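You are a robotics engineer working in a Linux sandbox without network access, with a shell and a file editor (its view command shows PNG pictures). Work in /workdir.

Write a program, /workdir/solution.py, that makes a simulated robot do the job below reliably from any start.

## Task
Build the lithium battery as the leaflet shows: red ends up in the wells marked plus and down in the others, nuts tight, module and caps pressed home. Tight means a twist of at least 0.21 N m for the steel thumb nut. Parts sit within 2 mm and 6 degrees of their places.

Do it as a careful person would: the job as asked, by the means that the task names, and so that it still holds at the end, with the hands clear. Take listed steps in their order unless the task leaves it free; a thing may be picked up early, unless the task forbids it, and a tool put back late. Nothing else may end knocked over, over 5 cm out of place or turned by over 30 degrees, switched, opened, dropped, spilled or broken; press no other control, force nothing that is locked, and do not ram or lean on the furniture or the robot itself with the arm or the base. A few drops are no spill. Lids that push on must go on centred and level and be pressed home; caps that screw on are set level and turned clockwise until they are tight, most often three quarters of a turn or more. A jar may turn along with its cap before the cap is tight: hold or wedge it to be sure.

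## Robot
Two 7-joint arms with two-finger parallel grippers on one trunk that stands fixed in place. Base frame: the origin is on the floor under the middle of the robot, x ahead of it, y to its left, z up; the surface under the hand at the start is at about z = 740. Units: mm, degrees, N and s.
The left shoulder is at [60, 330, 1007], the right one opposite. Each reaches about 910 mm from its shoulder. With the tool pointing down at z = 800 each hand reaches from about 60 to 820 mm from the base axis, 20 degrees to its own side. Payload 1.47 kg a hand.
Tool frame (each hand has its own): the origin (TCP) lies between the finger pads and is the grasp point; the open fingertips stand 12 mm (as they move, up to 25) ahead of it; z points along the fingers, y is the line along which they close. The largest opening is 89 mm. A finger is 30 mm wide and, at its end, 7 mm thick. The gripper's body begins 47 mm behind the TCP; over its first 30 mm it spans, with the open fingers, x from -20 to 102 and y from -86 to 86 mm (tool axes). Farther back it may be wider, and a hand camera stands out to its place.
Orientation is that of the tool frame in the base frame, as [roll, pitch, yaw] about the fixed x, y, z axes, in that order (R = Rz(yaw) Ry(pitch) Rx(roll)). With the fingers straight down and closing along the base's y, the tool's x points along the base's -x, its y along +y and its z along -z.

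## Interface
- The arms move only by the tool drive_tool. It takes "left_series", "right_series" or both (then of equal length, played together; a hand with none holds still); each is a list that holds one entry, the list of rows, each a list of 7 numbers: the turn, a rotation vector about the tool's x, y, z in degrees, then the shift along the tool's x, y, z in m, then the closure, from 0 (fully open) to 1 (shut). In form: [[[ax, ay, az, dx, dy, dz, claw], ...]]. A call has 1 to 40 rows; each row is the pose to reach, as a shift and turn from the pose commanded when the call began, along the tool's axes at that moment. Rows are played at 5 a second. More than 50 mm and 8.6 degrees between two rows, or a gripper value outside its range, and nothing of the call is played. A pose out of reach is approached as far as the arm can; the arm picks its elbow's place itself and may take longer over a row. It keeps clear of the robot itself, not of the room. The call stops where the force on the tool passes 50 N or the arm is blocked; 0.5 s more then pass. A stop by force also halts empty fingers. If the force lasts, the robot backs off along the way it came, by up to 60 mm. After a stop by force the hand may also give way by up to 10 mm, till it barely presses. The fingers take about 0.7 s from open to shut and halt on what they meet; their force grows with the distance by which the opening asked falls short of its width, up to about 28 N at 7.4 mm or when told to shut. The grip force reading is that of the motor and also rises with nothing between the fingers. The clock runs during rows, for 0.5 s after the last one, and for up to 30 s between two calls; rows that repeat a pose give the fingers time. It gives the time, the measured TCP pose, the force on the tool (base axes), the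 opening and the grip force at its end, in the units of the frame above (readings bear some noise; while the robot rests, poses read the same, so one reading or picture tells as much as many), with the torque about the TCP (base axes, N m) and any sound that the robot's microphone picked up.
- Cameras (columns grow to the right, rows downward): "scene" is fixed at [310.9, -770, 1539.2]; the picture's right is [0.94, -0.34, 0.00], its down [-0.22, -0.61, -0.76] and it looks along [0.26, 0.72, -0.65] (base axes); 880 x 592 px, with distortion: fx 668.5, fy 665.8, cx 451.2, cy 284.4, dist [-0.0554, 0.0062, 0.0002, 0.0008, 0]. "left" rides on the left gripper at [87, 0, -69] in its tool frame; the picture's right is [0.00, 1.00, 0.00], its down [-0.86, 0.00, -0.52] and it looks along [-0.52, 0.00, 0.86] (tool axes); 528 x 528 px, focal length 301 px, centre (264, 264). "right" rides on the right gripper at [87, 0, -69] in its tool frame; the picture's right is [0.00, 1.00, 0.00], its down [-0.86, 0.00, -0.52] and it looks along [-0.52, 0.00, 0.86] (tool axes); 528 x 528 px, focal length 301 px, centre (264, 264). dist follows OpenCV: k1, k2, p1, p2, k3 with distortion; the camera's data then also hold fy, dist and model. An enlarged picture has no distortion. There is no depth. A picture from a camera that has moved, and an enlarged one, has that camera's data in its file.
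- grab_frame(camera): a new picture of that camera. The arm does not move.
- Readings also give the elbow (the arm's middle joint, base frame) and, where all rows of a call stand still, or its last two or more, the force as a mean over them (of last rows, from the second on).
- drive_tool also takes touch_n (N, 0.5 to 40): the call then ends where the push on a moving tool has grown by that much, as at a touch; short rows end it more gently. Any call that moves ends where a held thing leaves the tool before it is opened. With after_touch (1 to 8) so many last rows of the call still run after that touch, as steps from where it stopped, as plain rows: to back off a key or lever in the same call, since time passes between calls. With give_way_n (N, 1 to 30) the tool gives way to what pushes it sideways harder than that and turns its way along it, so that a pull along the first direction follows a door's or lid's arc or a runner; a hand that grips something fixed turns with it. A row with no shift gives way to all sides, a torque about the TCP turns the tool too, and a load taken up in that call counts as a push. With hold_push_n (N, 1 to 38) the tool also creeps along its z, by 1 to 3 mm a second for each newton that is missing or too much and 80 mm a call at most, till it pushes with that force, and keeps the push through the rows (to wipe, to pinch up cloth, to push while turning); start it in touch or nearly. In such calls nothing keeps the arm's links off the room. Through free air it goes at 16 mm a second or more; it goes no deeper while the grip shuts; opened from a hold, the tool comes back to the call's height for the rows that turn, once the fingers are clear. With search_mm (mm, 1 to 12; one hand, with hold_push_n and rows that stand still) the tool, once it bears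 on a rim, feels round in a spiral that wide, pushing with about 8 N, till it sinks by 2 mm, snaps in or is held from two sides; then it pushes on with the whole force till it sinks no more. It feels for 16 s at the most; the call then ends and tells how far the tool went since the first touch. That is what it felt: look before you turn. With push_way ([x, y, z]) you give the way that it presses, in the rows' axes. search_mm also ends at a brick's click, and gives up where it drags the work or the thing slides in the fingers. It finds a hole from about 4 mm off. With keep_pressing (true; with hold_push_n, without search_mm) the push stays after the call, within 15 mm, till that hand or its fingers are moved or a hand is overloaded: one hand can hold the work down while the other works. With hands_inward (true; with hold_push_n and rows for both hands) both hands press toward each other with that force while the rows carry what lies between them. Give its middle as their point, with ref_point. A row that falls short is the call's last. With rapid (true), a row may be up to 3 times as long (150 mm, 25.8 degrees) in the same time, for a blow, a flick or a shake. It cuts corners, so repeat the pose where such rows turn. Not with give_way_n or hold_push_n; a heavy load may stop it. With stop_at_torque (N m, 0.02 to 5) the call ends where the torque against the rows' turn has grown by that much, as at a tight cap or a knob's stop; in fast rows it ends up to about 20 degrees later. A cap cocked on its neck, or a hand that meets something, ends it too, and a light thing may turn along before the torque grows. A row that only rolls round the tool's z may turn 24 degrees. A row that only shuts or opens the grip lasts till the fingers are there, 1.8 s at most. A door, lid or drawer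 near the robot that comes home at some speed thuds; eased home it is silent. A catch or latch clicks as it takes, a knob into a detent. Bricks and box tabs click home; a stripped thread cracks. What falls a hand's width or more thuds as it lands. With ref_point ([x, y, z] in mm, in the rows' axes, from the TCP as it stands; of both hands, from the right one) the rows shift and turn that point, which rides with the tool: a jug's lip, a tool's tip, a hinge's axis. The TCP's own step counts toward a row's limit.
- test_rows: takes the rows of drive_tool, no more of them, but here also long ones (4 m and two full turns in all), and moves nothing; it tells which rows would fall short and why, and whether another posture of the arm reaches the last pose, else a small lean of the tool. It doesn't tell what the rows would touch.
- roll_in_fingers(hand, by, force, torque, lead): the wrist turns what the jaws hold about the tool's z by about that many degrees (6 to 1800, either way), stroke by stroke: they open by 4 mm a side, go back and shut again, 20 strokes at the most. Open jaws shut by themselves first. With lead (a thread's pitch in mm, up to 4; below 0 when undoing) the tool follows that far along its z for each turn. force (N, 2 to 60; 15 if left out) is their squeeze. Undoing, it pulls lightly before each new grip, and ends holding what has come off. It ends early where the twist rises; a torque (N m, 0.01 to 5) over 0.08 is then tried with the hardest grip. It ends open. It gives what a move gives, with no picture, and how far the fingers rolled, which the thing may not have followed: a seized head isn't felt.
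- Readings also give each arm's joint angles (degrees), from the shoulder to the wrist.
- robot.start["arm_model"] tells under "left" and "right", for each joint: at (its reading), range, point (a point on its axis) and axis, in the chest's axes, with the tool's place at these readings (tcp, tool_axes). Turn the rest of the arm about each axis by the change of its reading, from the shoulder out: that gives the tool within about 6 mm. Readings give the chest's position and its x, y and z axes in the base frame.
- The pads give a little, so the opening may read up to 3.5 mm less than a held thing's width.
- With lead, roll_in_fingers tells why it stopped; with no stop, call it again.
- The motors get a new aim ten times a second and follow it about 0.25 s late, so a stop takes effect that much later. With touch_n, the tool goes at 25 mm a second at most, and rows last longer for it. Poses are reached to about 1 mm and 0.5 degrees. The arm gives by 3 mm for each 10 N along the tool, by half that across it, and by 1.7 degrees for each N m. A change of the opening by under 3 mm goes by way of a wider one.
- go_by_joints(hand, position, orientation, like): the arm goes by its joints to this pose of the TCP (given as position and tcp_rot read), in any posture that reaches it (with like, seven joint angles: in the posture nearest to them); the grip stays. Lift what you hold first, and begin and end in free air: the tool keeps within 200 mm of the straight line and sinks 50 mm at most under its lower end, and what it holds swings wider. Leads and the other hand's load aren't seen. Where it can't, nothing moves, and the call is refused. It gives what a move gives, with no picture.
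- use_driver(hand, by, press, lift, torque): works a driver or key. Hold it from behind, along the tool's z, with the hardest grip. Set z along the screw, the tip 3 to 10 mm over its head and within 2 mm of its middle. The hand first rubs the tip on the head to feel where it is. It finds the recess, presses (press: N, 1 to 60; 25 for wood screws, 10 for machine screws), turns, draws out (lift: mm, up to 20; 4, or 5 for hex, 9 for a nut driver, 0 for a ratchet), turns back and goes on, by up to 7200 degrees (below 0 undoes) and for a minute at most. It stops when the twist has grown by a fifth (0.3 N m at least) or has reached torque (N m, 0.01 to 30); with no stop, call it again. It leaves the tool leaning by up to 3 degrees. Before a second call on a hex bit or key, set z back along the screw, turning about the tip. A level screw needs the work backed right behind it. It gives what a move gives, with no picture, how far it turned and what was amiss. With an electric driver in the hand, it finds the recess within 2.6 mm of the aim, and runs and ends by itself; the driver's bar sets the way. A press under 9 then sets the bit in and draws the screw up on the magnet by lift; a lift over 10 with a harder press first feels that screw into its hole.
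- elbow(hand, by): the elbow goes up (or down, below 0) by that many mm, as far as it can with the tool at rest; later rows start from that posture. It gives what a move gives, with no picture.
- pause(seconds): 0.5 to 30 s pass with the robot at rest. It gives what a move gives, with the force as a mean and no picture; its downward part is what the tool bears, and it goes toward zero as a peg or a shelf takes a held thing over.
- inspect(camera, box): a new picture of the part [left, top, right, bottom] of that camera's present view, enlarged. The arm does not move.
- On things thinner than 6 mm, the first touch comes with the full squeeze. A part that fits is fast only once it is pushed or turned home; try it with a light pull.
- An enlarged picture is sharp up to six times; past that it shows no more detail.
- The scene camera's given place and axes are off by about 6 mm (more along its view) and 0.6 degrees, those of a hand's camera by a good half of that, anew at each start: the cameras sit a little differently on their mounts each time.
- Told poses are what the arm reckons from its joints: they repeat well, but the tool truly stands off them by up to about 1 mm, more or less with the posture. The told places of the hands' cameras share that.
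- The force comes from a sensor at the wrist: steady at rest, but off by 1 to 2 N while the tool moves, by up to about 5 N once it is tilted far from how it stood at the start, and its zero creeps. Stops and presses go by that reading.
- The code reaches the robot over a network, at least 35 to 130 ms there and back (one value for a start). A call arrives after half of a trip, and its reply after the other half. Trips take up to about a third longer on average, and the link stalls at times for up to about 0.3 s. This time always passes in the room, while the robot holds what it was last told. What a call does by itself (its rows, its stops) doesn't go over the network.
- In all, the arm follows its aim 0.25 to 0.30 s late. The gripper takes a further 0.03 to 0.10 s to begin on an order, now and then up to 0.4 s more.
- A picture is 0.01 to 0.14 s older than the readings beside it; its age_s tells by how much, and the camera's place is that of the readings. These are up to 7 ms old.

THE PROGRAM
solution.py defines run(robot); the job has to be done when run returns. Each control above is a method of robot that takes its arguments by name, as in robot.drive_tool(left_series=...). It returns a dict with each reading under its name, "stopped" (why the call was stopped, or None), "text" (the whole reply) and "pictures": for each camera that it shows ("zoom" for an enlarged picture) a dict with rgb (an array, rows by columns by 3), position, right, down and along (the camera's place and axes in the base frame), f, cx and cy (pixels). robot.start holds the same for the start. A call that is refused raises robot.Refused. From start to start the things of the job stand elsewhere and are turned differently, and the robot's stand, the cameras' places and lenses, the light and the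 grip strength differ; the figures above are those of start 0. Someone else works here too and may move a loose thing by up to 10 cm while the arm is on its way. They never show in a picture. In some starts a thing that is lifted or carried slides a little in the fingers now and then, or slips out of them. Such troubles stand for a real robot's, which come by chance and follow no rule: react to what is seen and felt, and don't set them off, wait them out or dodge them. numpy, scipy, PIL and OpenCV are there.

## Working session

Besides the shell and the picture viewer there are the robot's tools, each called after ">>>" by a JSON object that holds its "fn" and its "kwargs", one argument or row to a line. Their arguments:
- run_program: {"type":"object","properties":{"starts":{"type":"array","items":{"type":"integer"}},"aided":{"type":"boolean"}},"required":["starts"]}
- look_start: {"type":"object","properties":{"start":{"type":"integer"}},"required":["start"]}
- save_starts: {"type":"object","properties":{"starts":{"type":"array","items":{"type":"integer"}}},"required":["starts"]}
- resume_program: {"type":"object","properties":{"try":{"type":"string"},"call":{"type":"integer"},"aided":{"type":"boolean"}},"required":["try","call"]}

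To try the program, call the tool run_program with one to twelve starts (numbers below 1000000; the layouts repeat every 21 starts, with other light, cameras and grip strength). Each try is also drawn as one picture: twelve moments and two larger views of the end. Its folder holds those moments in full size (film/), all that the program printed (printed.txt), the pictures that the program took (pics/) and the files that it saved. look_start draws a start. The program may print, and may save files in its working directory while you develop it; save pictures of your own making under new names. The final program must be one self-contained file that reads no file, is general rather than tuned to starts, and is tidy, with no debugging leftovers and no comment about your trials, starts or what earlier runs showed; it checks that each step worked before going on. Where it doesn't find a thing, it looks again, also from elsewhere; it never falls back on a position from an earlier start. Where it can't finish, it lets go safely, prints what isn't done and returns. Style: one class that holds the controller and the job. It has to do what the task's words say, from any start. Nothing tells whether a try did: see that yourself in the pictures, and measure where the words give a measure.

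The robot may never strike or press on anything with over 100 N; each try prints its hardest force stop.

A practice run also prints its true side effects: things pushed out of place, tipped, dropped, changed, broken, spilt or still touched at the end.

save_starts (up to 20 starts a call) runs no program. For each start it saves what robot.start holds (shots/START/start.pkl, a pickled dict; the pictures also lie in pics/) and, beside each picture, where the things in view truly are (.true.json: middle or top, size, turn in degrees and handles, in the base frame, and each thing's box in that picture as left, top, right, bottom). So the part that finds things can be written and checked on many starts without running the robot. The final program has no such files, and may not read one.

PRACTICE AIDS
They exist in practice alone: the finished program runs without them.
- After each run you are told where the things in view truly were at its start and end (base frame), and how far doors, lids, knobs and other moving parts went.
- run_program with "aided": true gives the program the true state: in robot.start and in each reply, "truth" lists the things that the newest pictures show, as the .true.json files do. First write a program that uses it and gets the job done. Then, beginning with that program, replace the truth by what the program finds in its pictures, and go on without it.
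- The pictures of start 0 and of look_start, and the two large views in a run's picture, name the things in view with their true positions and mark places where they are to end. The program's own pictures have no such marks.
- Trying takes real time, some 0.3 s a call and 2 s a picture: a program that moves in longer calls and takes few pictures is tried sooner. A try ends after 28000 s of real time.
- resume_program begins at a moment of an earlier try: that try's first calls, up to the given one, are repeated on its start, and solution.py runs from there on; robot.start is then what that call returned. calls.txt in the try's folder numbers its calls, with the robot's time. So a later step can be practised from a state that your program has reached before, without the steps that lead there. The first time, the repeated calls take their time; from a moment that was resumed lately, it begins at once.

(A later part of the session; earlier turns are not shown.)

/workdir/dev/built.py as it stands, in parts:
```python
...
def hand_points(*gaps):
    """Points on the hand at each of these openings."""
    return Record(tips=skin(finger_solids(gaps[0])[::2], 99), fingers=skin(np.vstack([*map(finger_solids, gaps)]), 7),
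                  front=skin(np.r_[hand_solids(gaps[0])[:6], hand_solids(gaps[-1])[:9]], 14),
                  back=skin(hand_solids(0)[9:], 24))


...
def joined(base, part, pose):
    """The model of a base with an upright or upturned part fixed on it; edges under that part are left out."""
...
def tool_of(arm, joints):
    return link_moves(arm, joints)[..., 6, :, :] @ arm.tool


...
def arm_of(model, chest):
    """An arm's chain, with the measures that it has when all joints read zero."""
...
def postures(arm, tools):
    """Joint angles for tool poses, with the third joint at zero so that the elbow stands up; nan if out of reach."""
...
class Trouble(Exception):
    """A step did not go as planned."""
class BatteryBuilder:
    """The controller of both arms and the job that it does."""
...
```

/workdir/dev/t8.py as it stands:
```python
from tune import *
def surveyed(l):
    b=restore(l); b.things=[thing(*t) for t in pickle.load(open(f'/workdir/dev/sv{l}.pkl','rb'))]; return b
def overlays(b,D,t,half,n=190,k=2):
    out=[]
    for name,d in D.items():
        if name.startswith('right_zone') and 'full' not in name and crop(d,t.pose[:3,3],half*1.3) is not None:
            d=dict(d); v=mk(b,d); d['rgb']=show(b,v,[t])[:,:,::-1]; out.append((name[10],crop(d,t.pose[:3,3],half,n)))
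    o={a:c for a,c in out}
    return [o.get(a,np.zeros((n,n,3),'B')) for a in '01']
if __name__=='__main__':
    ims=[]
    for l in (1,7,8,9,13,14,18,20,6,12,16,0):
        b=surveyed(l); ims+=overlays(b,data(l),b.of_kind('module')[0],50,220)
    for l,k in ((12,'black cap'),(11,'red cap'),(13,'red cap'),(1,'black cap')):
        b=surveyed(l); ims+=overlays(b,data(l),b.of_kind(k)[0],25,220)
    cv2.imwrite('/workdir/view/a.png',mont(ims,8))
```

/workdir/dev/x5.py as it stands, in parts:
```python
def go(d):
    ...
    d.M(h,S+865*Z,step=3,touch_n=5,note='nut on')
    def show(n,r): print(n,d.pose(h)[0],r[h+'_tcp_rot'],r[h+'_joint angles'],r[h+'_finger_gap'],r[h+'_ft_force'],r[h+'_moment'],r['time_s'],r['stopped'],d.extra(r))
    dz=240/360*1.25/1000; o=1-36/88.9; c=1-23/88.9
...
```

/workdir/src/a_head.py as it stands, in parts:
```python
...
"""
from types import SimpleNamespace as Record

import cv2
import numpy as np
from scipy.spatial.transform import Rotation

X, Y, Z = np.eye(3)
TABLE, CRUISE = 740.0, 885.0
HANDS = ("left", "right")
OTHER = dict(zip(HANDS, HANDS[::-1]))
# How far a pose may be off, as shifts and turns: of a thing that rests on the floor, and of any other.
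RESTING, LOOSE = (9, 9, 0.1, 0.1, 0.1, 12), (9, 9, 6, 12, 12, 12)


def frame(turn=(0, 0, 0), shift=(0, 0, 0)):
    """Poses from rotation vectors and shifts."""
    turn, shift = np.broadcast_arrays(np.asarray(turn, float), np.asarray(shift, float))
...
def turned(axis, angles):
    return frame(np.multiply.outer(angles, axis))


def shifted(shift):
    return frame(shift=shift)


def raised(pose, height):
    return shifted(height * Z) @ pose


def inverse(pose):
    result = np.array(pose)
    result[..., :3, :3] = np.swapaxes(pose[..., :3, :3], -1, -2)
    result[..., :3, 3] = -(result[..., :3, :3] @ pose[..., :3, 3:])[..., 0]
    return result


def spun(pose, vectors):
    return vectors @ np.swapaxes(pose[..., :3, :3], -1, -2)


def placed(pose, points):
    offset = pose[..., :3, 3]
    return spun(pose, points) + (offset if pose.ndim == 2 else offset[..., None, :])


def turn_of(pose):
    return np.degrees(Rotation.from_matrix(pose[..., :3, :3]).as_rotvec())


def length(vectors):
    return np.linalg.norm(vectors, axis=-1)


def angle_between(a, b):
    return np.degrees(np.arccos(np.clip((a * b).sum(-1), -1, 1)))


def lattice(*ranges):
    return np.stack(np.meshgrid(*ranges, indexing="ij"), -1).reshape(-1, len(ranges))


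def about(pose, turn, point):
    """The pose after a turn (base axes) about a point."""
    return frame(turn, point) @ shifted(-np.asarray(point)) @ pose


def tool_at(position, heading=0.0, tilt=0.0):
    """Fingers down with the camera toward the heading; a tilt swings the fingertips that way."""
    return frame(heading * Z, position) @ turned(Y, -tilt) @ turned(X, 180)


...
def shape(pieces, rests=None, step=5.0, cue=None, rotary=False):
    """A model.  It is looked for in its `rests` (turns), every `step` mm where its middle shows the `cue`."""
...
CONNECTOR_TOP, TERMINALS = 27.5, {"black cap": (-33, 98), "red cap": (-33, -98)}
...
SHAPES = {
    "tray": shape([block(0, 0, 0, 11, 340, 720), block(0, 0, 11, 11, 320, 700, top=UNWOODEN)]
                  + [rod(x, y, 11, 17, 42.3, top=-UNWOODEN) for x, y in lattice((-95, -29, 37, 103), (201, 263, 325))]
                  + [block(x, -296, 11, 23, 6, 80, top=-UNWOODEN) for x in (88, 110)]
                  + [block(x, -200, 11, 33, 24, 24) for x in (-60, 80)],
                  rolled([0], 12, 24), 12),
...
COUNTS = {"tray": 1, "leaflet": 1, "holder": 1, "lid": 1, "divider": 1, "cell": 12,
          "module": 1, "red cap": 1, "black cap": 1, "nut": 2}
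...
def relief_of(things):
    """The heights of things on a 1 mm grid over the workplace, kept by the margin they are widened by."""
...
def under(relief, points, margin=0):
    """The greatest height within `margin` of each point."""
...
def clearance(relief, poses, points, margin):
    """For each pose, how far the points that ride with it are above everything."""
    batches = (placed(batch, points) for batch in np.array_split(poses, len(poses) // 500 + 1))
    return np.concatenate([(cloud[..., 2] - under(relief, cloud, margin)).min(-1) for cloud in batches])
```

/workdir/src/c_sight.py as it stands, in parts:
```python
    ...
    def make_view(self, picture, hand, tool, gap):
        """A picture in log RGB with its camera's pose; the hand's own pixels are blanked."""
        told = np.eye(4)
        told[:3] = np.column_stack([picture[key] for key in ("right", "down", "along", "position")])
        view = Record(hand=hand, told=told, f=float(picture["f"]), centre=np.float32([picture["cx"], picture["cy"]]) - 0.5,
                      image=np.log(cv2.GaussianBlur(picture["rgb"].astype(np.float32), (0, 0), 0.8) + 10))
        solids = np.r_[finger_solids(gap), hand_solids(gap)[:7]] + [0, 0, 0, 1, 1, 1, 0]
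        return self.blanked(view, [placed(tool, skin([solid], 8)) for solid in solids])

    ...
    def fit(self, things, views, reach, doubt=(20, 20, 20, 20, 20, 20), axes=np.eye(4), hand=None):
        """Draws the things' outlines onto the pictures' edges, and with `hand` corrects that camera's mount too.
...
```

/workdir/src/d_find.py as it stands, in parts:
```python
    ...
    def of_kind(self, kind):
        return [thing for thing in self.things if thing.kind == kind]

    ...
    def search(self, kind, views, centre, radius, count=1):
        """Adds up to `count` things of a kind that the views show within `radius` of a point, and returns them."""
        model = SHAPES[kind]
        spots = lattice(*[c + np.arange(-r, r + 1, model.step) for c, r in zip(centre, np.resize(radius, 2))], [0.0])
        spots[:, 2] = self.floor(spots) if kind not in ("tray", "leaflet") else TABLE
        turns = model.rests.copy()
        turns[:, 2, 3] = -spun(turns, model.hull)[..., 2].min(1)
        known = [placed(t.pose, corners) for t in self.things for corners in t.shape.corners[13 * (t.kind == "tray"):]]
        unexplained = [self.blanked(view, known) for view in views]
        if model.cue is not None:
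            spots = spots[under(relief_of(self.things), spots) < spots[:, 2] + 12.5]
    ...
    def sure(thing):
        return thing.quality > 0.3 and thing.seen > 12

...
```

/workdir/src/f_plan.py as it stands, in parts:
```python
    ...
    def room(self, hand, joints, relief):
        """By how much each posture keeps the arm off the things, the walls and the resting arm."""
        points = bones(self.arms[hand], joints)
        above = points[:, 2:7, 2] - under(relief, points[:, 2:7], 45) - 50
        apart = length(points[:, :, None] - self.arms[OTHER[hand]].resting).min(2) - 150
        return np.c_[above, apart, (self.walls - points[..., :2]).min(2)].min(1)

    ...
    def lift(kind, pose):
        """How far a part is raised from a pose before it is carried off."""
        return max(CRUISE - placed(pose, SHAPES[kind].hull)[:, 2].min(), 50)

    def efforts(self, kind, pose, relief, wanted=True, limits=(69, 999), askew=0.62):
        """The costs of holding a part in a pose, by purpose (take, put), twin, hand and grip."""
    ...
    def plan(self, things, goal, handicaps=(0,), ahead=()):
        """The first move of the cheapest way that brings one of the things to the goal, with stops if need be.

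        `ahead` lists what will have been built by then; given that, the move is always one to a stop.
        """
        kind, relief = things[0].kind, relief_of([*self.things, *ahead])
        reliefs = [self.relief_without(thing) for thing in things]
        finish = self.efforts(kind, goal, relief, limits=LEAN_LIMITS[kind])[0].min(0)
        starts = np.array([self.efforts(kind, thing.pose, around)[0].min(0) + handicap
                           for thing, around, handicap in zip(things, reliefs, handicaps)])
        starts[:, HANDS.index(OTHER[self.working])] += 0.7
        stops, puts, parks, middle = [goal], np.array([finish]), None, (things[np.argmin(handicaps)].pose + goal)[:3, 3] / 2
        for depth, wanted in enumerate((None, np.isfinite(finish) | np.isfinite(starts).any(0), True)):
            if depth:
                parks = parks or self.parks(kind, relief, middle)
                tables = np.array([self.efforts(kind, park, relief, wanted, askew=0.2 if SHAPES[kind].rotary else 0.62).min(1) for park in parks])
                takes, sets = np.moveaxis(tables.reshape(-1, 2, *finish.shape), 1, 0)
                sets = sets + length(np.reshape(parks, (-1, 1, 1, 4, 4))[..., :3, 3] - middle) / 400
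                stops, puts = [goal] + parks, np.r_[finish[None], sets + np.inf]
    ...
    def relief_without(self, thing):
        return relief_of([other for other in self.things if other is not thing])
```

```bash
cd /workdir; cat > src/b_core.py <<'E'
    def __init__(self, robot):
        self.robot, self.readings = robot, dict(robot.start)
        chest = shifted(robot.start["chest position"])
        chest[:3, :3] = np.transpose(robot.start["chest axes"])
        self.arms, self.eye, self.mount, self.opening = {}, {}, {}, {}
        for self.hand in HANDS:
            picture = robot.start["pictures"][self.hand]
            self.arms[self.hand] = arm_of(robot.start["arm_model"][self.hand], chest)
            self.eye[self.hand] = Record(pose=inverse(self.tool()) @ camera_of(picture), f=picture["f"],
                                         half=len(picture["rgb"]) / 2)
            self.mount[self.hand], self.opening[self.hand] = np.eye(4), WIDEST
        self.things, self.shapes, self.to_come = [], dict(SHAPES), dict(COUNTS)
        self.load, self.holder, self.walls = None, None, np.full(2, np.inf)
        self.failures, self.surveys, self.done = [], 0, []

    # ------------------------------------------------------------ motion of the working hand

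    def read(self, name):
        return np.array(self.readings[f"{self.hand}_{name}"], float)

    def tool(self):
        return frame(Rotation.from_euler("xyz", self.read("tcp_rot"), degrees=True).as_rotvec(degrees=True),
                     self.read("position"))

    def call(self, control, may_stop=False, **arguments):
        """Uses a control, keeps track of the load, and raises Trouble if the call is refused or cut short."""
        try:
            reply = getattr(self.robot, control)(**arguments)
        except self.robot.Refused as refusal:
            raise Trouble(f"{control} was refused: {refusal}")
        self.readings.update(reply)
        if self.load:
            self.load.thing.pose = self.tool() @ self.load.pose
            if self.read("finger_gap") < self.load.way.width - 6 or "left the" in str(reply.get("stopped")):
                lost, self.load = self.load.thing, None
                self.things.remove(lost)
                raise Trouble(f"the {lost.kind} slipped out of the fingers")
        if reply.get("stopped") and not may_stop:
            raise Trouble(f"the {self.hand} hand was stopped: {reply['stopped']}")
        return reply

    def drive(self, rows, gaps=None, **options):
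        """Plays rows of turns and shifts (mm) from the present pose, each with its opening of the fingers."""
        gaps = np.broadcast_to(self.opening[self.hand] if gaps is None else gaps, len(rows))
        self.opening[self.hand] = gaps[-1]
        series = np.c_[np.multiply(rows, [1, 1, 1, 1e-3, 1e-3, 1e-3]), 1 - gaps / WIDEST].tolist()
        return self.call("drive_tool", bool(options), **{f"{self.hand}_series": [series]}, **options)

    def move(self, *tools, step=45.0, dwell=0, **options):
        """Drives the tool along straight lines through the poses, `step` mm a row."""
        rows, last = [], np.eye(4)
        for pose in inverse(self.tool()) @ np.array(tools):
            turn, shift = turn_of(inverse(last) @ pose), pose[:3, 3] - last[:3, 3]
            shares = np.linspace(0, 1, int(max(length(shift) / step, length(turn) / 8)) + 2)[1:, None]
            between, last = shifted(shares * shift) @ last @ frame(shares * turn), pose
            rows += [*np.c_[turn_of(between), between[:, :3, 3]]]
        return self.drive(rows + rows[-1:] * dwell, **options)

    def feel(self, *tools, force=4):
        """Moves slowly through the poses till something is touched; returns how far above the last one it ends."""
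        self.move(*tools, step=4.5, touch_n=force)
        return self.tool()[2, 3] - tools[-1][2, 3]

    def open_to(self, gap):
        if gap != self.opening[self.hand]:
            self.drive(np.zeros((1, 6)), gap)

    def go(self, joints, tool=None):
        tool = tool_of(self.arms[self.hand], joints) if tool is None else tool
        self.call("go_by_joints", hand=self.hand, position=tool[:3, 3].tolist(), like=joints.tolist(),
                  orientation=Rotation.from_matrix(tool[:3, :3]).as_euler("xyz", degrees=True).tolist())

    def outside(self):
        """Points on the hand and its load, in the tool's axes."""
        points = hand_points(float(self.read("finger_gap")))
        load = [placed(self.load.pose, self.load.thing.shape.hull)] if self.load else []
        return np.vstack([points.fingers, points.front, points.back, *load])

    def travel(self, tool):
        """Goes to a tool pose through free air, in an arch if the straight way is too low."""
        arm, start = self.arms[self.hand], self.read("joint angles")
        end, points, relief = postures(arm, tool), self.outside(), self.relief_without(self.load and self.load.thing)
        if np.isnan(end[0]):
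            raise Trouble(f"the {self.hand} hand cannot reach {tool[:3, 3].round()}")
        routes, margins = [[]] + [[(start + end) / 2 - arch * np.eye(7)[1]] for arch in (6, 14, 26)], []
        for route in routes:
            path = np.linspace([start, *route], [*route, end], 70).reshape(-1, 7)
            margins.append(min(14, clearance(relief, tool_of(arm, path), points, 12).min(),
                               self.room(self.hand, path, relief).min() + 30))
        if max(margins) < 0:
            raise Trouble(f"no free way leads to {tool[:3, 3].round()}")
        for joints in routes[np.argmax(margins)]:
            self.go(joints)
        self.go(end, tool)

    def rest(self):
        self.travel(tool_of(self.arms[self.hand], self.arms[self.hand].rest))

    def use(self, hand):
        """Makes a hand the working one; the other goes to rest."""
        if hand != self.hand:
            self.rest()
            self.hand = hand

E
cat > src/e_look.py <<'E'

    def follow(self, thing, views, reach=4, doubt=RESTING, axes=np.eye(4), least=0.5):
        """Refits a thing where it was.  True if it is there, False if not, None if the views show too little of it."""
        before = thing.pose
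        self.fit([thing], views, reach, doubt, axes)
        if thing.seen < 20 or thing.quality < least:
            thing.pose = before
        return None if thing.seen < 20 else bool(thing.quality >= least)

    # ------------------------------------------------------------ looking around

    def look(self, centre=None, radius=None):
        """A view from the working hand's camera, enlarged to a ball around a point if one is given."""
        eye = self.eye[self.hand]
        middle, half = np.full(2, eye.half), eye.half
        if centre is not None:
            local = placed(inverse(self.tool() @ eye.pose @ self.mount[self.hand]), centre)
            half = int(np.clip(eye.f * radius / local[2], eye.half / 6, eye.half))
            middle = np.clip(middle + local[:2] * eye.f / local[2], half, 2 * eye.half - half).round()
        box = np.r_[middle - half, middle + half].astype(int).tolist()
        picture = self.call("inspect", camera=self.hand, box=box)["pictures"]["zoom"]
        return self.make_view(picture, self.hand, self.tool(), float(self.read("finger_gap")))

    def look_at(self, thing, margin=30):
        return self.look(thing.pose[:3, 3], thing.shape.size + margin)

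    def aim(self, target, distance, heading, tilt, thing=None):
        """Points the camera at a target from a free and unhidden place, near to a wished heading and tilt.

        The heading counts from the way that the arm stretches out.
        """
        arm, eye, relief = self.arms[self.hand], self.eye[self.hand].pose, self.relief_without(thing)
        choices = lattice(np.arange(-120, 121, 15), np.arange(-15, 61, 7.5))
        bearing = np.degrees(np.arctan2(*(target - arm.points[1])[1::-1]))
        tools = tool_at(target, bearing + choices[:, 0], choices[:, 1]) @ shifted(-placed(eye, distance * Z))
        joints = postures(arm, tools)
        tools, choices, joints = (values[np.isfinite(joints[:, 0])] for values in (tools, choices, joints))
        sight = np.linspace(target, (tools @ eye)[:, :3, 3], 40)[3:]
        free = (clearance(relief_of(self.things), tools, self.outside(), 20) > 25) & (self.room(self.hand, joints, relief) > 10)
        if not free.any():
            raise Trouble(f"the {self.hand} camera cannot be aimed at {target.round()}")
        cost = length((choices - (heading, tilt)) / (30, 15)) + 4 * (under(relief, sight, 8) > sight[..., 2]).any(0)
        self.travel(tools[free][cost[free].argmin()])

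    def use_nearer(self, point):
        if length((point - self.arms[self.hand].points[1])[:2]) > 560:
            self.use(min(HANDS, key=lambda hand: length(point - self.arms[hand].points[1])))

    def find_station(self):
        """Takes both arms out of their first postures, finds holder and lid, and calibrates the cameras on them."""
        self.hand = "right"
        self.go(postures(self.arms["right"], tool_at((450, -200, 1190), 0, 10)))
        self.hand = "left"
        self.go(self.read("joint angles") + (20, 0, 0, 0, 0, 0, 30))
        self.go(postures(self.arms["left"], tool_at((520, 200, 1100))))
        self.go(self.arms["left"].rest)
        self.hand, views = "right", []
        for place in ((450, -200, 1190), (560, -60, 1150), (400, 0, 1150), (600, -250, 1150)):
            if views:
                self.travel(tool_at(place, 0, 10))
            views.append(self.look())
            self.things = []
            for holder in self.search("holder", views, (590, -10), 200):
                self.search("lid", views, placed(holder.pose, -160 * X)[:2], 170)
            if len(self.things) == 2:
                break
        else:
            raise Trouble("the holder and its lid were not found")
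        self.holder, lid = self.things
        self.walls = self.holder.pose[:2, 3] + (355, 575)
        for hand in HANDS[::-1]:
            self.use(hand)
            views = []
            for thing, heading, tilt in ((lid, 90, 7), (lid, 0, 0), (self.holder, 0, 38), (lid, -90, 7)):
                self.aim(thing.pose[:3, 3] + 20 * Z, 330, heading, tilt, thing)
                views.append(self.look_at(thing, 60))
            for reach in (10, 4):
                for thing in self.things:
                    thing.pose = levelled(thing.pose, TRAY_TOP)
                self.fit(self.things, views, reach, RESTING, hand=hand)

    def survey(self):
        """Looks over the whole table, from other places each time, and brings the list of things up to date."""
        self.surveys += 1
        views, middle = [], self.holder.pose[:3, 3] - 55 * X
        for tray in self.of_kind("tray"):
            middle = tray.pose[:3, 3] + 20 * X
        for hand in (self.hand, OTHER[self.hand]):
            self.use(hand)
            centre = middle + np.sign(self.arms[hand].points[1, 1]) * 225 * Y
            for heading, tilt in ((55, 12), (-55, 12)) if self.surveys % 2 else ((0, 0), (self.surveys % 4 * 100 - 100, 30)):
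                self.aim(centre + 90 * Z, 450, heading, tilt)
                views += [self.look()] + [self.look(centre + offset, 140) for offset in lattice((-120, 120), (-120, 120), [0])]
        for thing in list(self.things):
            if thing is not self.holder and self.follow(thing, views) is False:
                self.things.remove(thing)
        self.find_holder(views)
        for kind, count in self.to_come.items():
            offset, radius = {"tray": (-20, 130), "leaflet": (240, (90, 350))}.get(kind, (0, (270, 500)))
            if len(self.of_kind(kind)) < count:
                self.search(kind, views, (middle + offset * X)[:2], radius, count - len(self.of_kind(kind)))

    def find_holder(self, views):
        """Follows the holder with all that is built on it, and looks around for it if it has been moved."""
        self.holder.pose = levelled(self.holder.pose, TRAY_TOP)
        there = self.follow(self.holder, views)
        if there is False:
            self.things.remove(self.holder)
            found = self.search("holder", views, self.holder.pose[:2, 3], 130)
            self.things = [thing for thing in self.things if thing.kind != "holder"] + [self.holder]
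            if not found:
                raise Trouble("the holder is not where it was")
            self.holder.pose = found[0].pose
        return there is not None

    def examine(self, thing):
        """Finds out from close by how a small part lies, and returns it anew."""
        place = thing.pose[:3, 3]
        self.use_nearer(place)
        self.things.remove(thing)
        views = []
        for wishes in (((50, 0), (-50, 0)), ((-110, 7), (0, 45), (110, 7))):
            for heading, tilt in wishes:
                self.aim(place, 250, heading, tilt)
                views.append(self.look(place, thing.shape.size + 45))
            for found in self.search(thing.kind, views, place[:2], 14):
                found.examined = True
                return found
        raise Trouble(f"the {thing.kind} is not where it was")
E
cat > src/g_job.py <<'E'

    # ------------------------------------------------------------ handling

    @staticmethod
    def backed_off(tool, distance):
        """The tool pose raised by a distance along the planes of its pads."""
        upward = Z - tool[2, 1] * tool[:3, 1]
        return shifted(distance * upward / upward[2]) @ tool

    def come_down(self, tool, overshoot=0):
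        """Comes down to a tool pose, by touch where anything is near; returns how far short of it the hand ends."""
        points, load = self.outside(), self.load and self.load.thing
        guard = np.clip(10 - clearance(self.relief_without(load), tool[None], points, 10)[0], 15, 110)
        above = raised(self.backed_off(tool, min(guard, 30)), max(guard - 30, 0))
        self.move(above)
        return self.feel(self.backed_off(tool, min(guard, 30)), self.backed_off(tool, -overshoot)) - overshoot

    def draw_back(self):
        """Raises the hand and its load to the height at which it travels."""
        tool = self.tool()
        height = max(CRUISE - placed(tool, self.outside())[:, 2].min(), 45)
        self.move(self.backed_off(tool, 30), raised(self.backed_off(tool, 30), height - 30))

    def take(self, move):
        """Grips a part as planned, after a last look at it, and lifts it."""
        thing = move.thing
        self.use(move.hand)
        self.open_to(move.way.opening)
        thing.pose = move.start
        self.travel(raised(thing.pose @ move.grip, self.lift(thing.kind, thing.pose)))
        views = [self.look(), self.look_at(thing)]
        for other in list(self.things):
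            if other.kind in PINCHES and self.follow(other, views, least=0.45 if other is thing else 0.25) is False:
                raise Trouble(f"the {other.kind} is not where it was")
        tool = thing.pose @ move.grip
        self.failures.append(tool)
        if self.come_down(tool) > 2.5:
            raise Trouble(f"the fingers met something on their way to the {thing.kind}")
        self.open_to(0)
        if abs(self.read("finger_gap") - move.way.width + 1) > 3.5:
            raise Trouble(f"the fingers did not close on the {thing.kind}")
        slack = (inverse(self.tool()) @ tool)[:3, 3] * (1, 0, 1)
        self.load = Record(thing=thing, way=move.way, pose=shifted(slack) @ inverse(move.grip), origin=thing.pose)
        self.draw_back()
        self.failures.pop()

    def check_load(self, views):
        """Sees how the part sits in the fingers."""
        thing, tool = self.load.thing, self.tool()
        if self.follow(thing, views, 3, GRIPPED, tool, 0.7) is False:
            self.follow(thing, views, 10, SLID, tool, max(thing.quality + 0.1, 0.45))
        self.load.pose = inverse(tool) @ thing.pose

    def release(self):
        """Lets go of the load and draws back; returns the part."""
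        thing, opening, self.load = self.load.thing, self.load.way.opening, None
        thing.examined = False
        self.open_to(opening)
        self.draw_back()
        return thing

    def put_down(self, pose):
        self.travel(raised(pose @ inverse(self.load.pose), self.lift(self.load.thing.kind, pose)))
        self.check_load([self.look_at(self.load.thing)])
        self.come_down(pose @ inverse(self.load.pose), 2)
        self.release()

    def recover(self, trouble):
        """Puts back whatever is held, clears the hand and looks everything over again."""
        print(f"Trouble: {trouble}")
        for step in (self.get_clear, self.get_clear, self.survey):
            try:
                step()
            except Trouble as further:
                print(f"Trouble: {further}")

    def get_clear(self):
        if self.opening[self.hand] == 0 and not self.load:
            self.open_to(min(self.read("finger_gap") + 12, WIDEST))
        if placed(self.tool(), self.outside())[:, 2].min() < CRUISE - 5:
            self.draw_back()
        if self.load:
            self.put_down(self.load.origin)

    def choose(self, kind, goal):
        """The next move that brings a part of this kind toward the goal; small parts are examined first."""
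        while True:
            things = self.of_kind(kind)
            if not things:
                raise Trouble(f"no {kind} is in sight")
            move = self.plan(things, goal, [self.handicap(thing, goal) for thing in things])
            standing = kind == "cell" and abs(move.thing.pose[2, 2]) > 0.95
            if standing or kind in ("lid", "divider") or getattr(move.thing, "examined", False):
                return move
            self.examine(move.thing)

    def handicap(self, thing, goal):
        """Cells that stand the right way up go first, and of those the ones that the growing battery would hem in."""
        if thing.kind != "cell":
            return 0
        wrong = thing.pose[2, 2] > -0.9 if goal[2, 2] < 0 else thing.pose[2, 2] < -0.9
        apart = abs(placed(inverse(self.holder.pose), thing.pose[:3, 3])[:2]) > (170, 200)
        return 20 * wrong + 3 * apart.any() - 40 * (length((thing.pose - goal)[:2, 3]) < 20)

    def make_room(self):
        """Moves small parts away from beside the holder while the hand can still get at them."""
        lid = dict(SEATS)["lid"]
        built = Record(pose=self.holder.pose, shape=joined(SHAPES["holder"], SHAPES["lid"], lid))
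        relief = relief_of([built, *self.of_kind("tray"), *self.of_kind("leaflet")])
        for thing in [thing for thing in self.things if thing.kind in ("nut", "module", *TERMINALS)]:
            if length((thing.pose - built.pose)[:3, 3]) > 260 or self.efforts(thing.kind, thing.pose, relief)[0].min() < 4:
                continue
            thing = thing if getattr(thing, "examined", False) else self.examine(thing)
            try:
                move = self.plan([thing], built.pose @ dict(SEATS)[thing.kind], ahead=[built])
            except Trouble:
                continue
            self.take(move)
            self.put_down(move.end)

    # ------------------------------------------------------------ the job

    def line_up(self, seat):
        """Looks at the holder and at the load, and returns the tool pose that seats the one on the other."""
        views = [self.look(), self.look_at(self.load.thing)]
        self.check_load(views)
        self.find_holder(views)
        return self.holder.pose @ seat @ inverse(self.load.pose)

    def carry(self, seat):
        """Carries the load over its seat, wherever the holder stands by then."""
        kind = self.load.thing.kind
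        tool = self.holder.pose @ seat @ inverse(self.load.pose)
        for _ in range(3):
            self.travel(raised(tool, self.lift(kind, self.holder.pose @ seat)))
            expected, tool = tool, self.line_up(seat)
            if length((tool - expected)[:3, 3]) < 12:
                return tool
        raise Trouble("the holder does not stay in its place")

    def lower_onto(self, seat, above, within):
        """Lowers the load by touch till it is within a height of its seat, trying a little aside if it is not."""
        tool = self.carry(seat)
        for nudge in NUDGES:
            self.move(raised(tool, above))
            tool = shifted(nudge) @ self.line_up(seat)
            if self.feel(raised(tool, above - 2), raised(tool, -2)) - 2 < within:
                return tool
        raise Trouble(f"the {self.load.thing.kind} does not go into its place")

    def confirm(self, thing, seat):
        """Checks by sight that a part sits in its place, and makes it a part of the holder."""
        thing.pose = self.holder.pose @ seat
        views = [self.look(), self.look_at(thing)]
        self.find_holder(views)
        thing.pose = goal = self.holder.pose @ seat
        there = self.follow(thing, views, 4, (3, 3, 0.3, 2, 2, 2))
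        if not there or length((thing.pose - goal)[:3, 3]) > 2.5 or angle_between(thing.pose[:3, 2], goal[:3, 2]) > 5:
            self.follow(thing, views, 12, LOOSE)
            raise Trouble(f"the {thing.kind} does not sit in its place")
        self.attach(thing, seat)

    def attach(self, thing, seat):
        self.things.remove(thing)
        self.to_come[thing.kind] -= 1
        self.holder.shape = self.shapes["holder"] = joined(self.holder.shape, thing.shape, seat)

    def fit_cell(self, seat):
        self.lower_onto(seat, 32, 3)
        return self.release()

    def fit_divider(self, seat):
        """Sets one corner into its slot first, and slides it against the slot's end so that the other corner clears."""
        self.move(raised(self.carry(seat), 50))
        tool, along = self.line_up(seat), self.holder.pose[:3, 1]
        along = along * np.sign(along @ tool[:3, 2] + 1e-3)
        corner = self.holder.pose[:3, 3] + 100 * along + 9 * Z
        dipped = about(tool, 3 * np.cross(Z, along), corner)
        if self.feel(*[shifted(height * Z - 3 * along) @ dipped for height in (42, 24)]) > 3:
            raise Trouble("the divider's corner does not go into its slot")
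        self.move(shifted(24 * Z + along) @ dipped, shifted(21 * Z + 0.5 * along) @ tool, step=2, dwell=2)
        if self.feel(raised(tool, -1), force=7) > 9:
            raise Trouble("the divider does not go into its slots")
        return self.release()

    def fit_lid(self, seat):
        self.lower_onto(seat, 26, 3)
        return self.release()

    def fit_snapping(self, seat, above, force):
        tool = self.lower_onto(seat, above, 11)
        reply = self.move(self.tool(), dwell=4, hold_push_n=force, search_mm=3, push_way=spun(inverse(tool), -Z).tolist())
        return self.release()

    def bring(self, kind, seat):
        """Brings one part into its place, by way of stops if need be."""
        for _ in range(8):
            goal = raised(self.holder.pose @ seat, 6 * (kind == "divider"))
            move = self.choose(kind, goal)
            self.take(move)
            if move.final:
                turned_seat = seat @ inverse(goal) @ move.end
                fitter = {"cell": self.fit_cell, "divider": self.fit_divider, "lid": self.fit_lid, "nut": self.fit_nut,
                          "module": lambda s: self.fit_snapping(s, 20, 22)}.get(kind, lambda s: self.fit_snapping(s, 25, 15))
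                return self.confirm(fitter(turned_seat), seat)
            self.put_down(move.end)
        raise Trouble(f"the {kind} was set down too often")

    def fit_nut(self, seat):
        raise SystemExit

    def persist(self, step, *arguments):
        for _ in range(5):
            try:
                return step(*arguments)
            except Trouble as trouble:
                self.recover(trouble)
        raise Trouble("a step failed again and again")

    def build(self):
        try:
            self.find_station()
            self.survey()
            for kind, seat in SEATS[len(self.done):]:
                if kind == "cell":
                    self.persist(self.make_room)
                self.persist(self.bring, kind, seat)
                self.done.append(kind)
            self.rest()
        except Trouble as trouble:
            print(f"Not finished: {trouble}")


def run(robot):
    BatteryBuilder(robot).build()
E
python3 - <<'E'
s=open('src/a_head.py').read()
s=s.replace("TABLE, CRUISE = 740.0, 885.0","TABLE, TRAY_TOP, CRUISE, WIDEST = 740.0, 751.0, 885.0, 88.9")
s=s.replace('''RESTING, LOOSE = (9, 9, 0.1, 0.1, 0.1, 12), (9, 9, 6, 12, 12, 12)
''','''RESTING, LOOSE = (9, 9, 0.1, 0.1, 0.1, 12), (9, 9, 6, 12, 12, 12)
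# The same in the tool's axes: of a part as it was gripped, and of one that has slid between the pads.
GRIPPED, SLID = (2, 0.5, 0.3, 0.5, 2, 0.5), (9, 0.5, 9, 1, 15, 1)
NUDGES = 1.2 * np.array([0 * X, 0 * X, X, -X, Y, -Y])
''')
s=s.replace('''    return frame(heading * Z, position) @ turned(Y, -tilt) @ turned(X, 180)
''','''    return shifted(position) @ turned(Z, heading) @ turned(Y, -tilt) @ turned(X, 180)


def levelled(pose, height):
    return frame(np.degrees(np.arctan2(pose[1, 0], pose[0, 0])) * Z, (*pose[:2, 3], height))


def camera_of(picture):
    return np.vstack([np.column_stack([picture[key] for key in ("right", "down", "along", "position")]), (0, 0, 0, 1)])
''')
s=s.replace("from types import SimpleNamespace as Record\n","")
s=s.replace('''X, Y, Z = np.eye(3)''','''Record = Mock
X, Y, Z = np.eye(3)''').replace("Record = Mock\n","")
s=s.replace("import cv2\n","from types import SimpleNamespace as Record\n\nimport cv2\n").replace('"""\n\nfrom types','"""\nfrom types')
open('src/a_head.py','w').write(s)
s=open('src/c_sight.py').read()
s=s.replace('''        told = np.eye(4)
        told[:3] = np.column_stack([picture[key] for key in ("right", "down", "along", "position")])
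        view = Record(hand=hand, told=told,''','''        view = Record(hand=hand, told=camera_of(picture),''')
open('src/c_sight.py','w').write(s)
s=open('src/d_find.py').read()
s=s.replace("model = SHAPES[kind]","model = self.shapes[kind]").replace("thing.quality > 0.3 and","thing.quality > 0.45 and")
open('src/d_find.py','w').write(s)
s=open('src/f_plan.py').read()
s=s.replace("self.working","self.hand")
s=s.replace('''        kind, relief = things[0].kind, relief_of([*self.things, *ahead])
''','''        kind = things[0].kind
        relief = relief_of([*ahead, *(t for t in self.things if t.kind != kind or length((t.pose - goal)[:2, 3]) > 20)])
''')
open('src/f_plan.py','w').write(s)
E
cat /tmp/a.txt /tmp/b.txt | sed 's/\[[0-9]*s\]//g'
```

```text
0 [584. -39.] 27 moves 173s l0/0 l0/0 l0/0 l0/0 l8/7 l37/52>l0/0 l0/30w70h0.8>l60/30 l8/8>l30/60>l8/7 nut:r60/30w27h2.1>r38/52>r0/0 mod:l29/7w68 red:r60/30w20>r60/30w20h1.1>r0/0
11 [585. -40.] 23 moves 130s l0/0 l0/0 l0/0 l0/0 l8/8 r0/0 r0/0 r7/7 l8/7 l7/8 mod:r14/22w68 bla:r30/60w20h3.3>r30/60w20h2.2>r0/0 red:r7/8>r60/30w20h1.1>r0/0
12 [584. -38.] 20 moves 51s l0/0 l0/0 l0/0 l0/0 l7/7 r0/0 r0/0 r7/8 l7/7 mod:r2/0w68 bla:r30/60w20h2.2>r0/0
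```

```bash
cd /workdir; ls -la src; cat /tmp/a.txt /tmp/b.txt | sed 's/\[[0-9]*s\]//g'; pgrep -fa t10.py
```

```text
total 92
drwxr-xr-x 2 agent agent  4096 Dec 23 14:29 .
drwxr-xr-x 9 agent agent  4096 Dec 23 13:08 ..
-rw-r--r-- 1 agent agent 15096 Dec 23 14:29 a_head.py
-rw-r--r-- 1 agent agent  9191 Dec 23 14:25 a_more.py
-rw-r--r-- 1 agent agent  5662 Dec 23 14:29 b_core.py
-rw-r--r-- 1 agent agent 10452 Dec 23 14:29 c_sight.py
-rw-r--r-- 1 agent agent  5078 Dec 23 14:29 d_find.py
-rw-r--r-- 1 agent agent  7193 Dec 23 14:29 e_look.py
-rw-r--r-- 1 agent agent  7749 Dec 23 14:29 f_plan.py
-rw-r--r-- 1 agent agent 11132 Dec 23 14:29 g_job.py
0 [584. -39.] 27 moves 173s l0/0 l0/0 l0/0 l0/0 l8/7 l37/52>l0/0 l0/30w70h0.8>l60/30 l8/8>l30/60>l8/7 nut:r60/30w27h2.1>r38/52>r0/0 mod:l29/7w68 red:r60/30w20>r60/30w20h1.1>r0/0
1 [584. -40.] 21 moves 70s l8/8 l0/0 l0/0 l0/0 l7/8 r0/0 r0/0 l15/15>l30/60>l8/8
2 [533. -89.] 20 moves 135s later l0/0 later l0/0 EARLY nut 4.6 39.6 l0/0 l0/0 l8/8 r0/0 r0/0 l8/8 nut:r0/0h2.3 nut:r38/52>r0/0 mod:r8/7 bla:r7/8
3 [483. -39.] 24 moves 124s l0/0 l0/0 l0/0 l0/0 l0/0 l0/0 l0/0 l7/7 l30/60>l8/7h0.8 nut:l60/30w27h1.0>l38/52>r0/0 mod:r15/15w68>r38/16w68>r29/7w68 bla:r15/15
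4 [635. -40.] 23 moves 81s l0/0 l0/0 l8/8 l15/15 r0/0 r0/0 l8/8 l15/15>l30/60>l8/8h0.8 nut:r0/0>l0/0 nut:r15/15>r0/0 mod:r8/8
5 [584. -40.] 23 moves 82s l0/0 l0/0 l0/0 l0/0 l8/8 r0/0 r0/0 l15/15>l30/60>l8/8 nut:r37/52>r0/0 mod:r9/9w68>r29/8w68
6 [536. -88.] 24 moves 105s l0/0 l0/0 l0/0 l0/0 l7/8 r0/0 l15/15>r60/30h0.9 l8/8>l45/45>l8/8 nut:r17/8>r61/30w27>r0/0 mod:r15/8w68
7 [687. -89.] 22 moves 53s l15/15 r7/7 r7/7 r0/0 r15/15 r15/15 l7/8 l7/8h0.8 l23/23 l22/23 l30/30 nut:r0/0>l0/0 nut:r8/8>r0/0 mod:r44/14w68h2.7>r36/0w68
8 [485. -39.] 22 moves 71s l0/0 l0/0 l0/0 l0/0 l0/0 l0/0 l0/0 l7/7 l15/15>l38/52>r8/8 mod:r9/9w68h1.7>r29/8w68 bla:r15/15
9 [584. -39.] 21 moves 70s l0/0 l0/0 l0/0 l0/0 l7/7 r0/0 r0/0 l5/8>l30/60>l7/7 nut:r0/0h2.3 nut:r0/0h2.3 mod:r2/0
10 [585. -88.] 20 moves 65s l7/7 l0/0 l0/0 l7/7 l15/15 r0/0 r0/0 r0/0 l8/7 mod:r6/6w68h1.7>r29/7w68
11 [585. -40.] 23 moves 130s l0/0 l0/0 l0/0 l0/0 l8/8 r0/0 r0/0 r7/7 l8/7 l7/8 mod:r14/22w68 bla:r30/60w20h3.3>r30/60w20h2.2>r0/0 red:r7/8>r60/30w20h1.1>r0/0
12 [584. -38.] 20 moves 51s l0/0 l0/0 l0/0 l0/0 l7/7 r0/0 r0/0 r7/8 l7/7 mod:r2/0w68 bla:r30/60w20h2.2>r0/0
13 [687.  13.] 21 moves 63s l15/15 l7/7 l30/30 l22/22 r22/23 r7/8 l7/7 l23/22 div:NOWAY lid:l8/7 nut:l15/15>l0/0 mod:r1/2w68>r43/7w68 bla:r15/15 red:r30/60w20h2.2>r0/0
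14 [485. -40.] 22 moves 105s EARLY nut 5.1 27.6 l0/0 l0/0 l0/0 l0/0 l0/0 l0/0 l0/0 l8/7 l8/7h0.8 nut:l60/30w27>l0/0 nut:r5/8>r38/52>l0/0 mod:r31/0
15 [684.  12.] 19 moves 66s l0/0 l7/7 l15/15 r7/8 r15/15 r15/15 l16/68>l0/0 l30/60>l8/7 NOWAY div:NOWAY nut:r0/0>l0/0 bla:r15/15
16 [485. -38.] 19 moves 50s l0/0 l0/0 l0/0 l0/0 l0/0 l0/0 l0/0 l8/8h0.8 nut:r0/0h2.3 nut:r0/0h2.3 mod:r7/0w68 red:r8/8
17 [686. -39.] 24 moves 77s l7/7 l15/15 l22/23 r7/7 r7/7 l7/7 l22/23 l30/60>r8/7 div:r8/7 nut:r0/0>l0/0 nut:r15/15>r0/0 mod:r45/45w68h5.9>r30/24w68h0.8>r29/7w68 bla:r8/7
18 [585.  12.] 23 moves 81s l0/0 l0/0 l0/0 l0/0 l0/0 l7/8 l15/15>l30/60>l7/8 nut:r38/38>l0/0 nut:r37/52>r0/0 mod:r3/0
19 [634. -38.] 22 moves 77s EARLY red cap inf 10.3 l15/15 l0/0 r15/15 r0/0 r8/8 r0/0 l12/0>l30/60>l7/7 nut:r30/30w27>l0/0 mod:r6/8
20 [635.  62.] 20 moves 40s l0/0 l0/0 l0/0 l0/0 l7/8 l7/8 div:l8/8 mod:l12/46h5.5>l29/8w68
```

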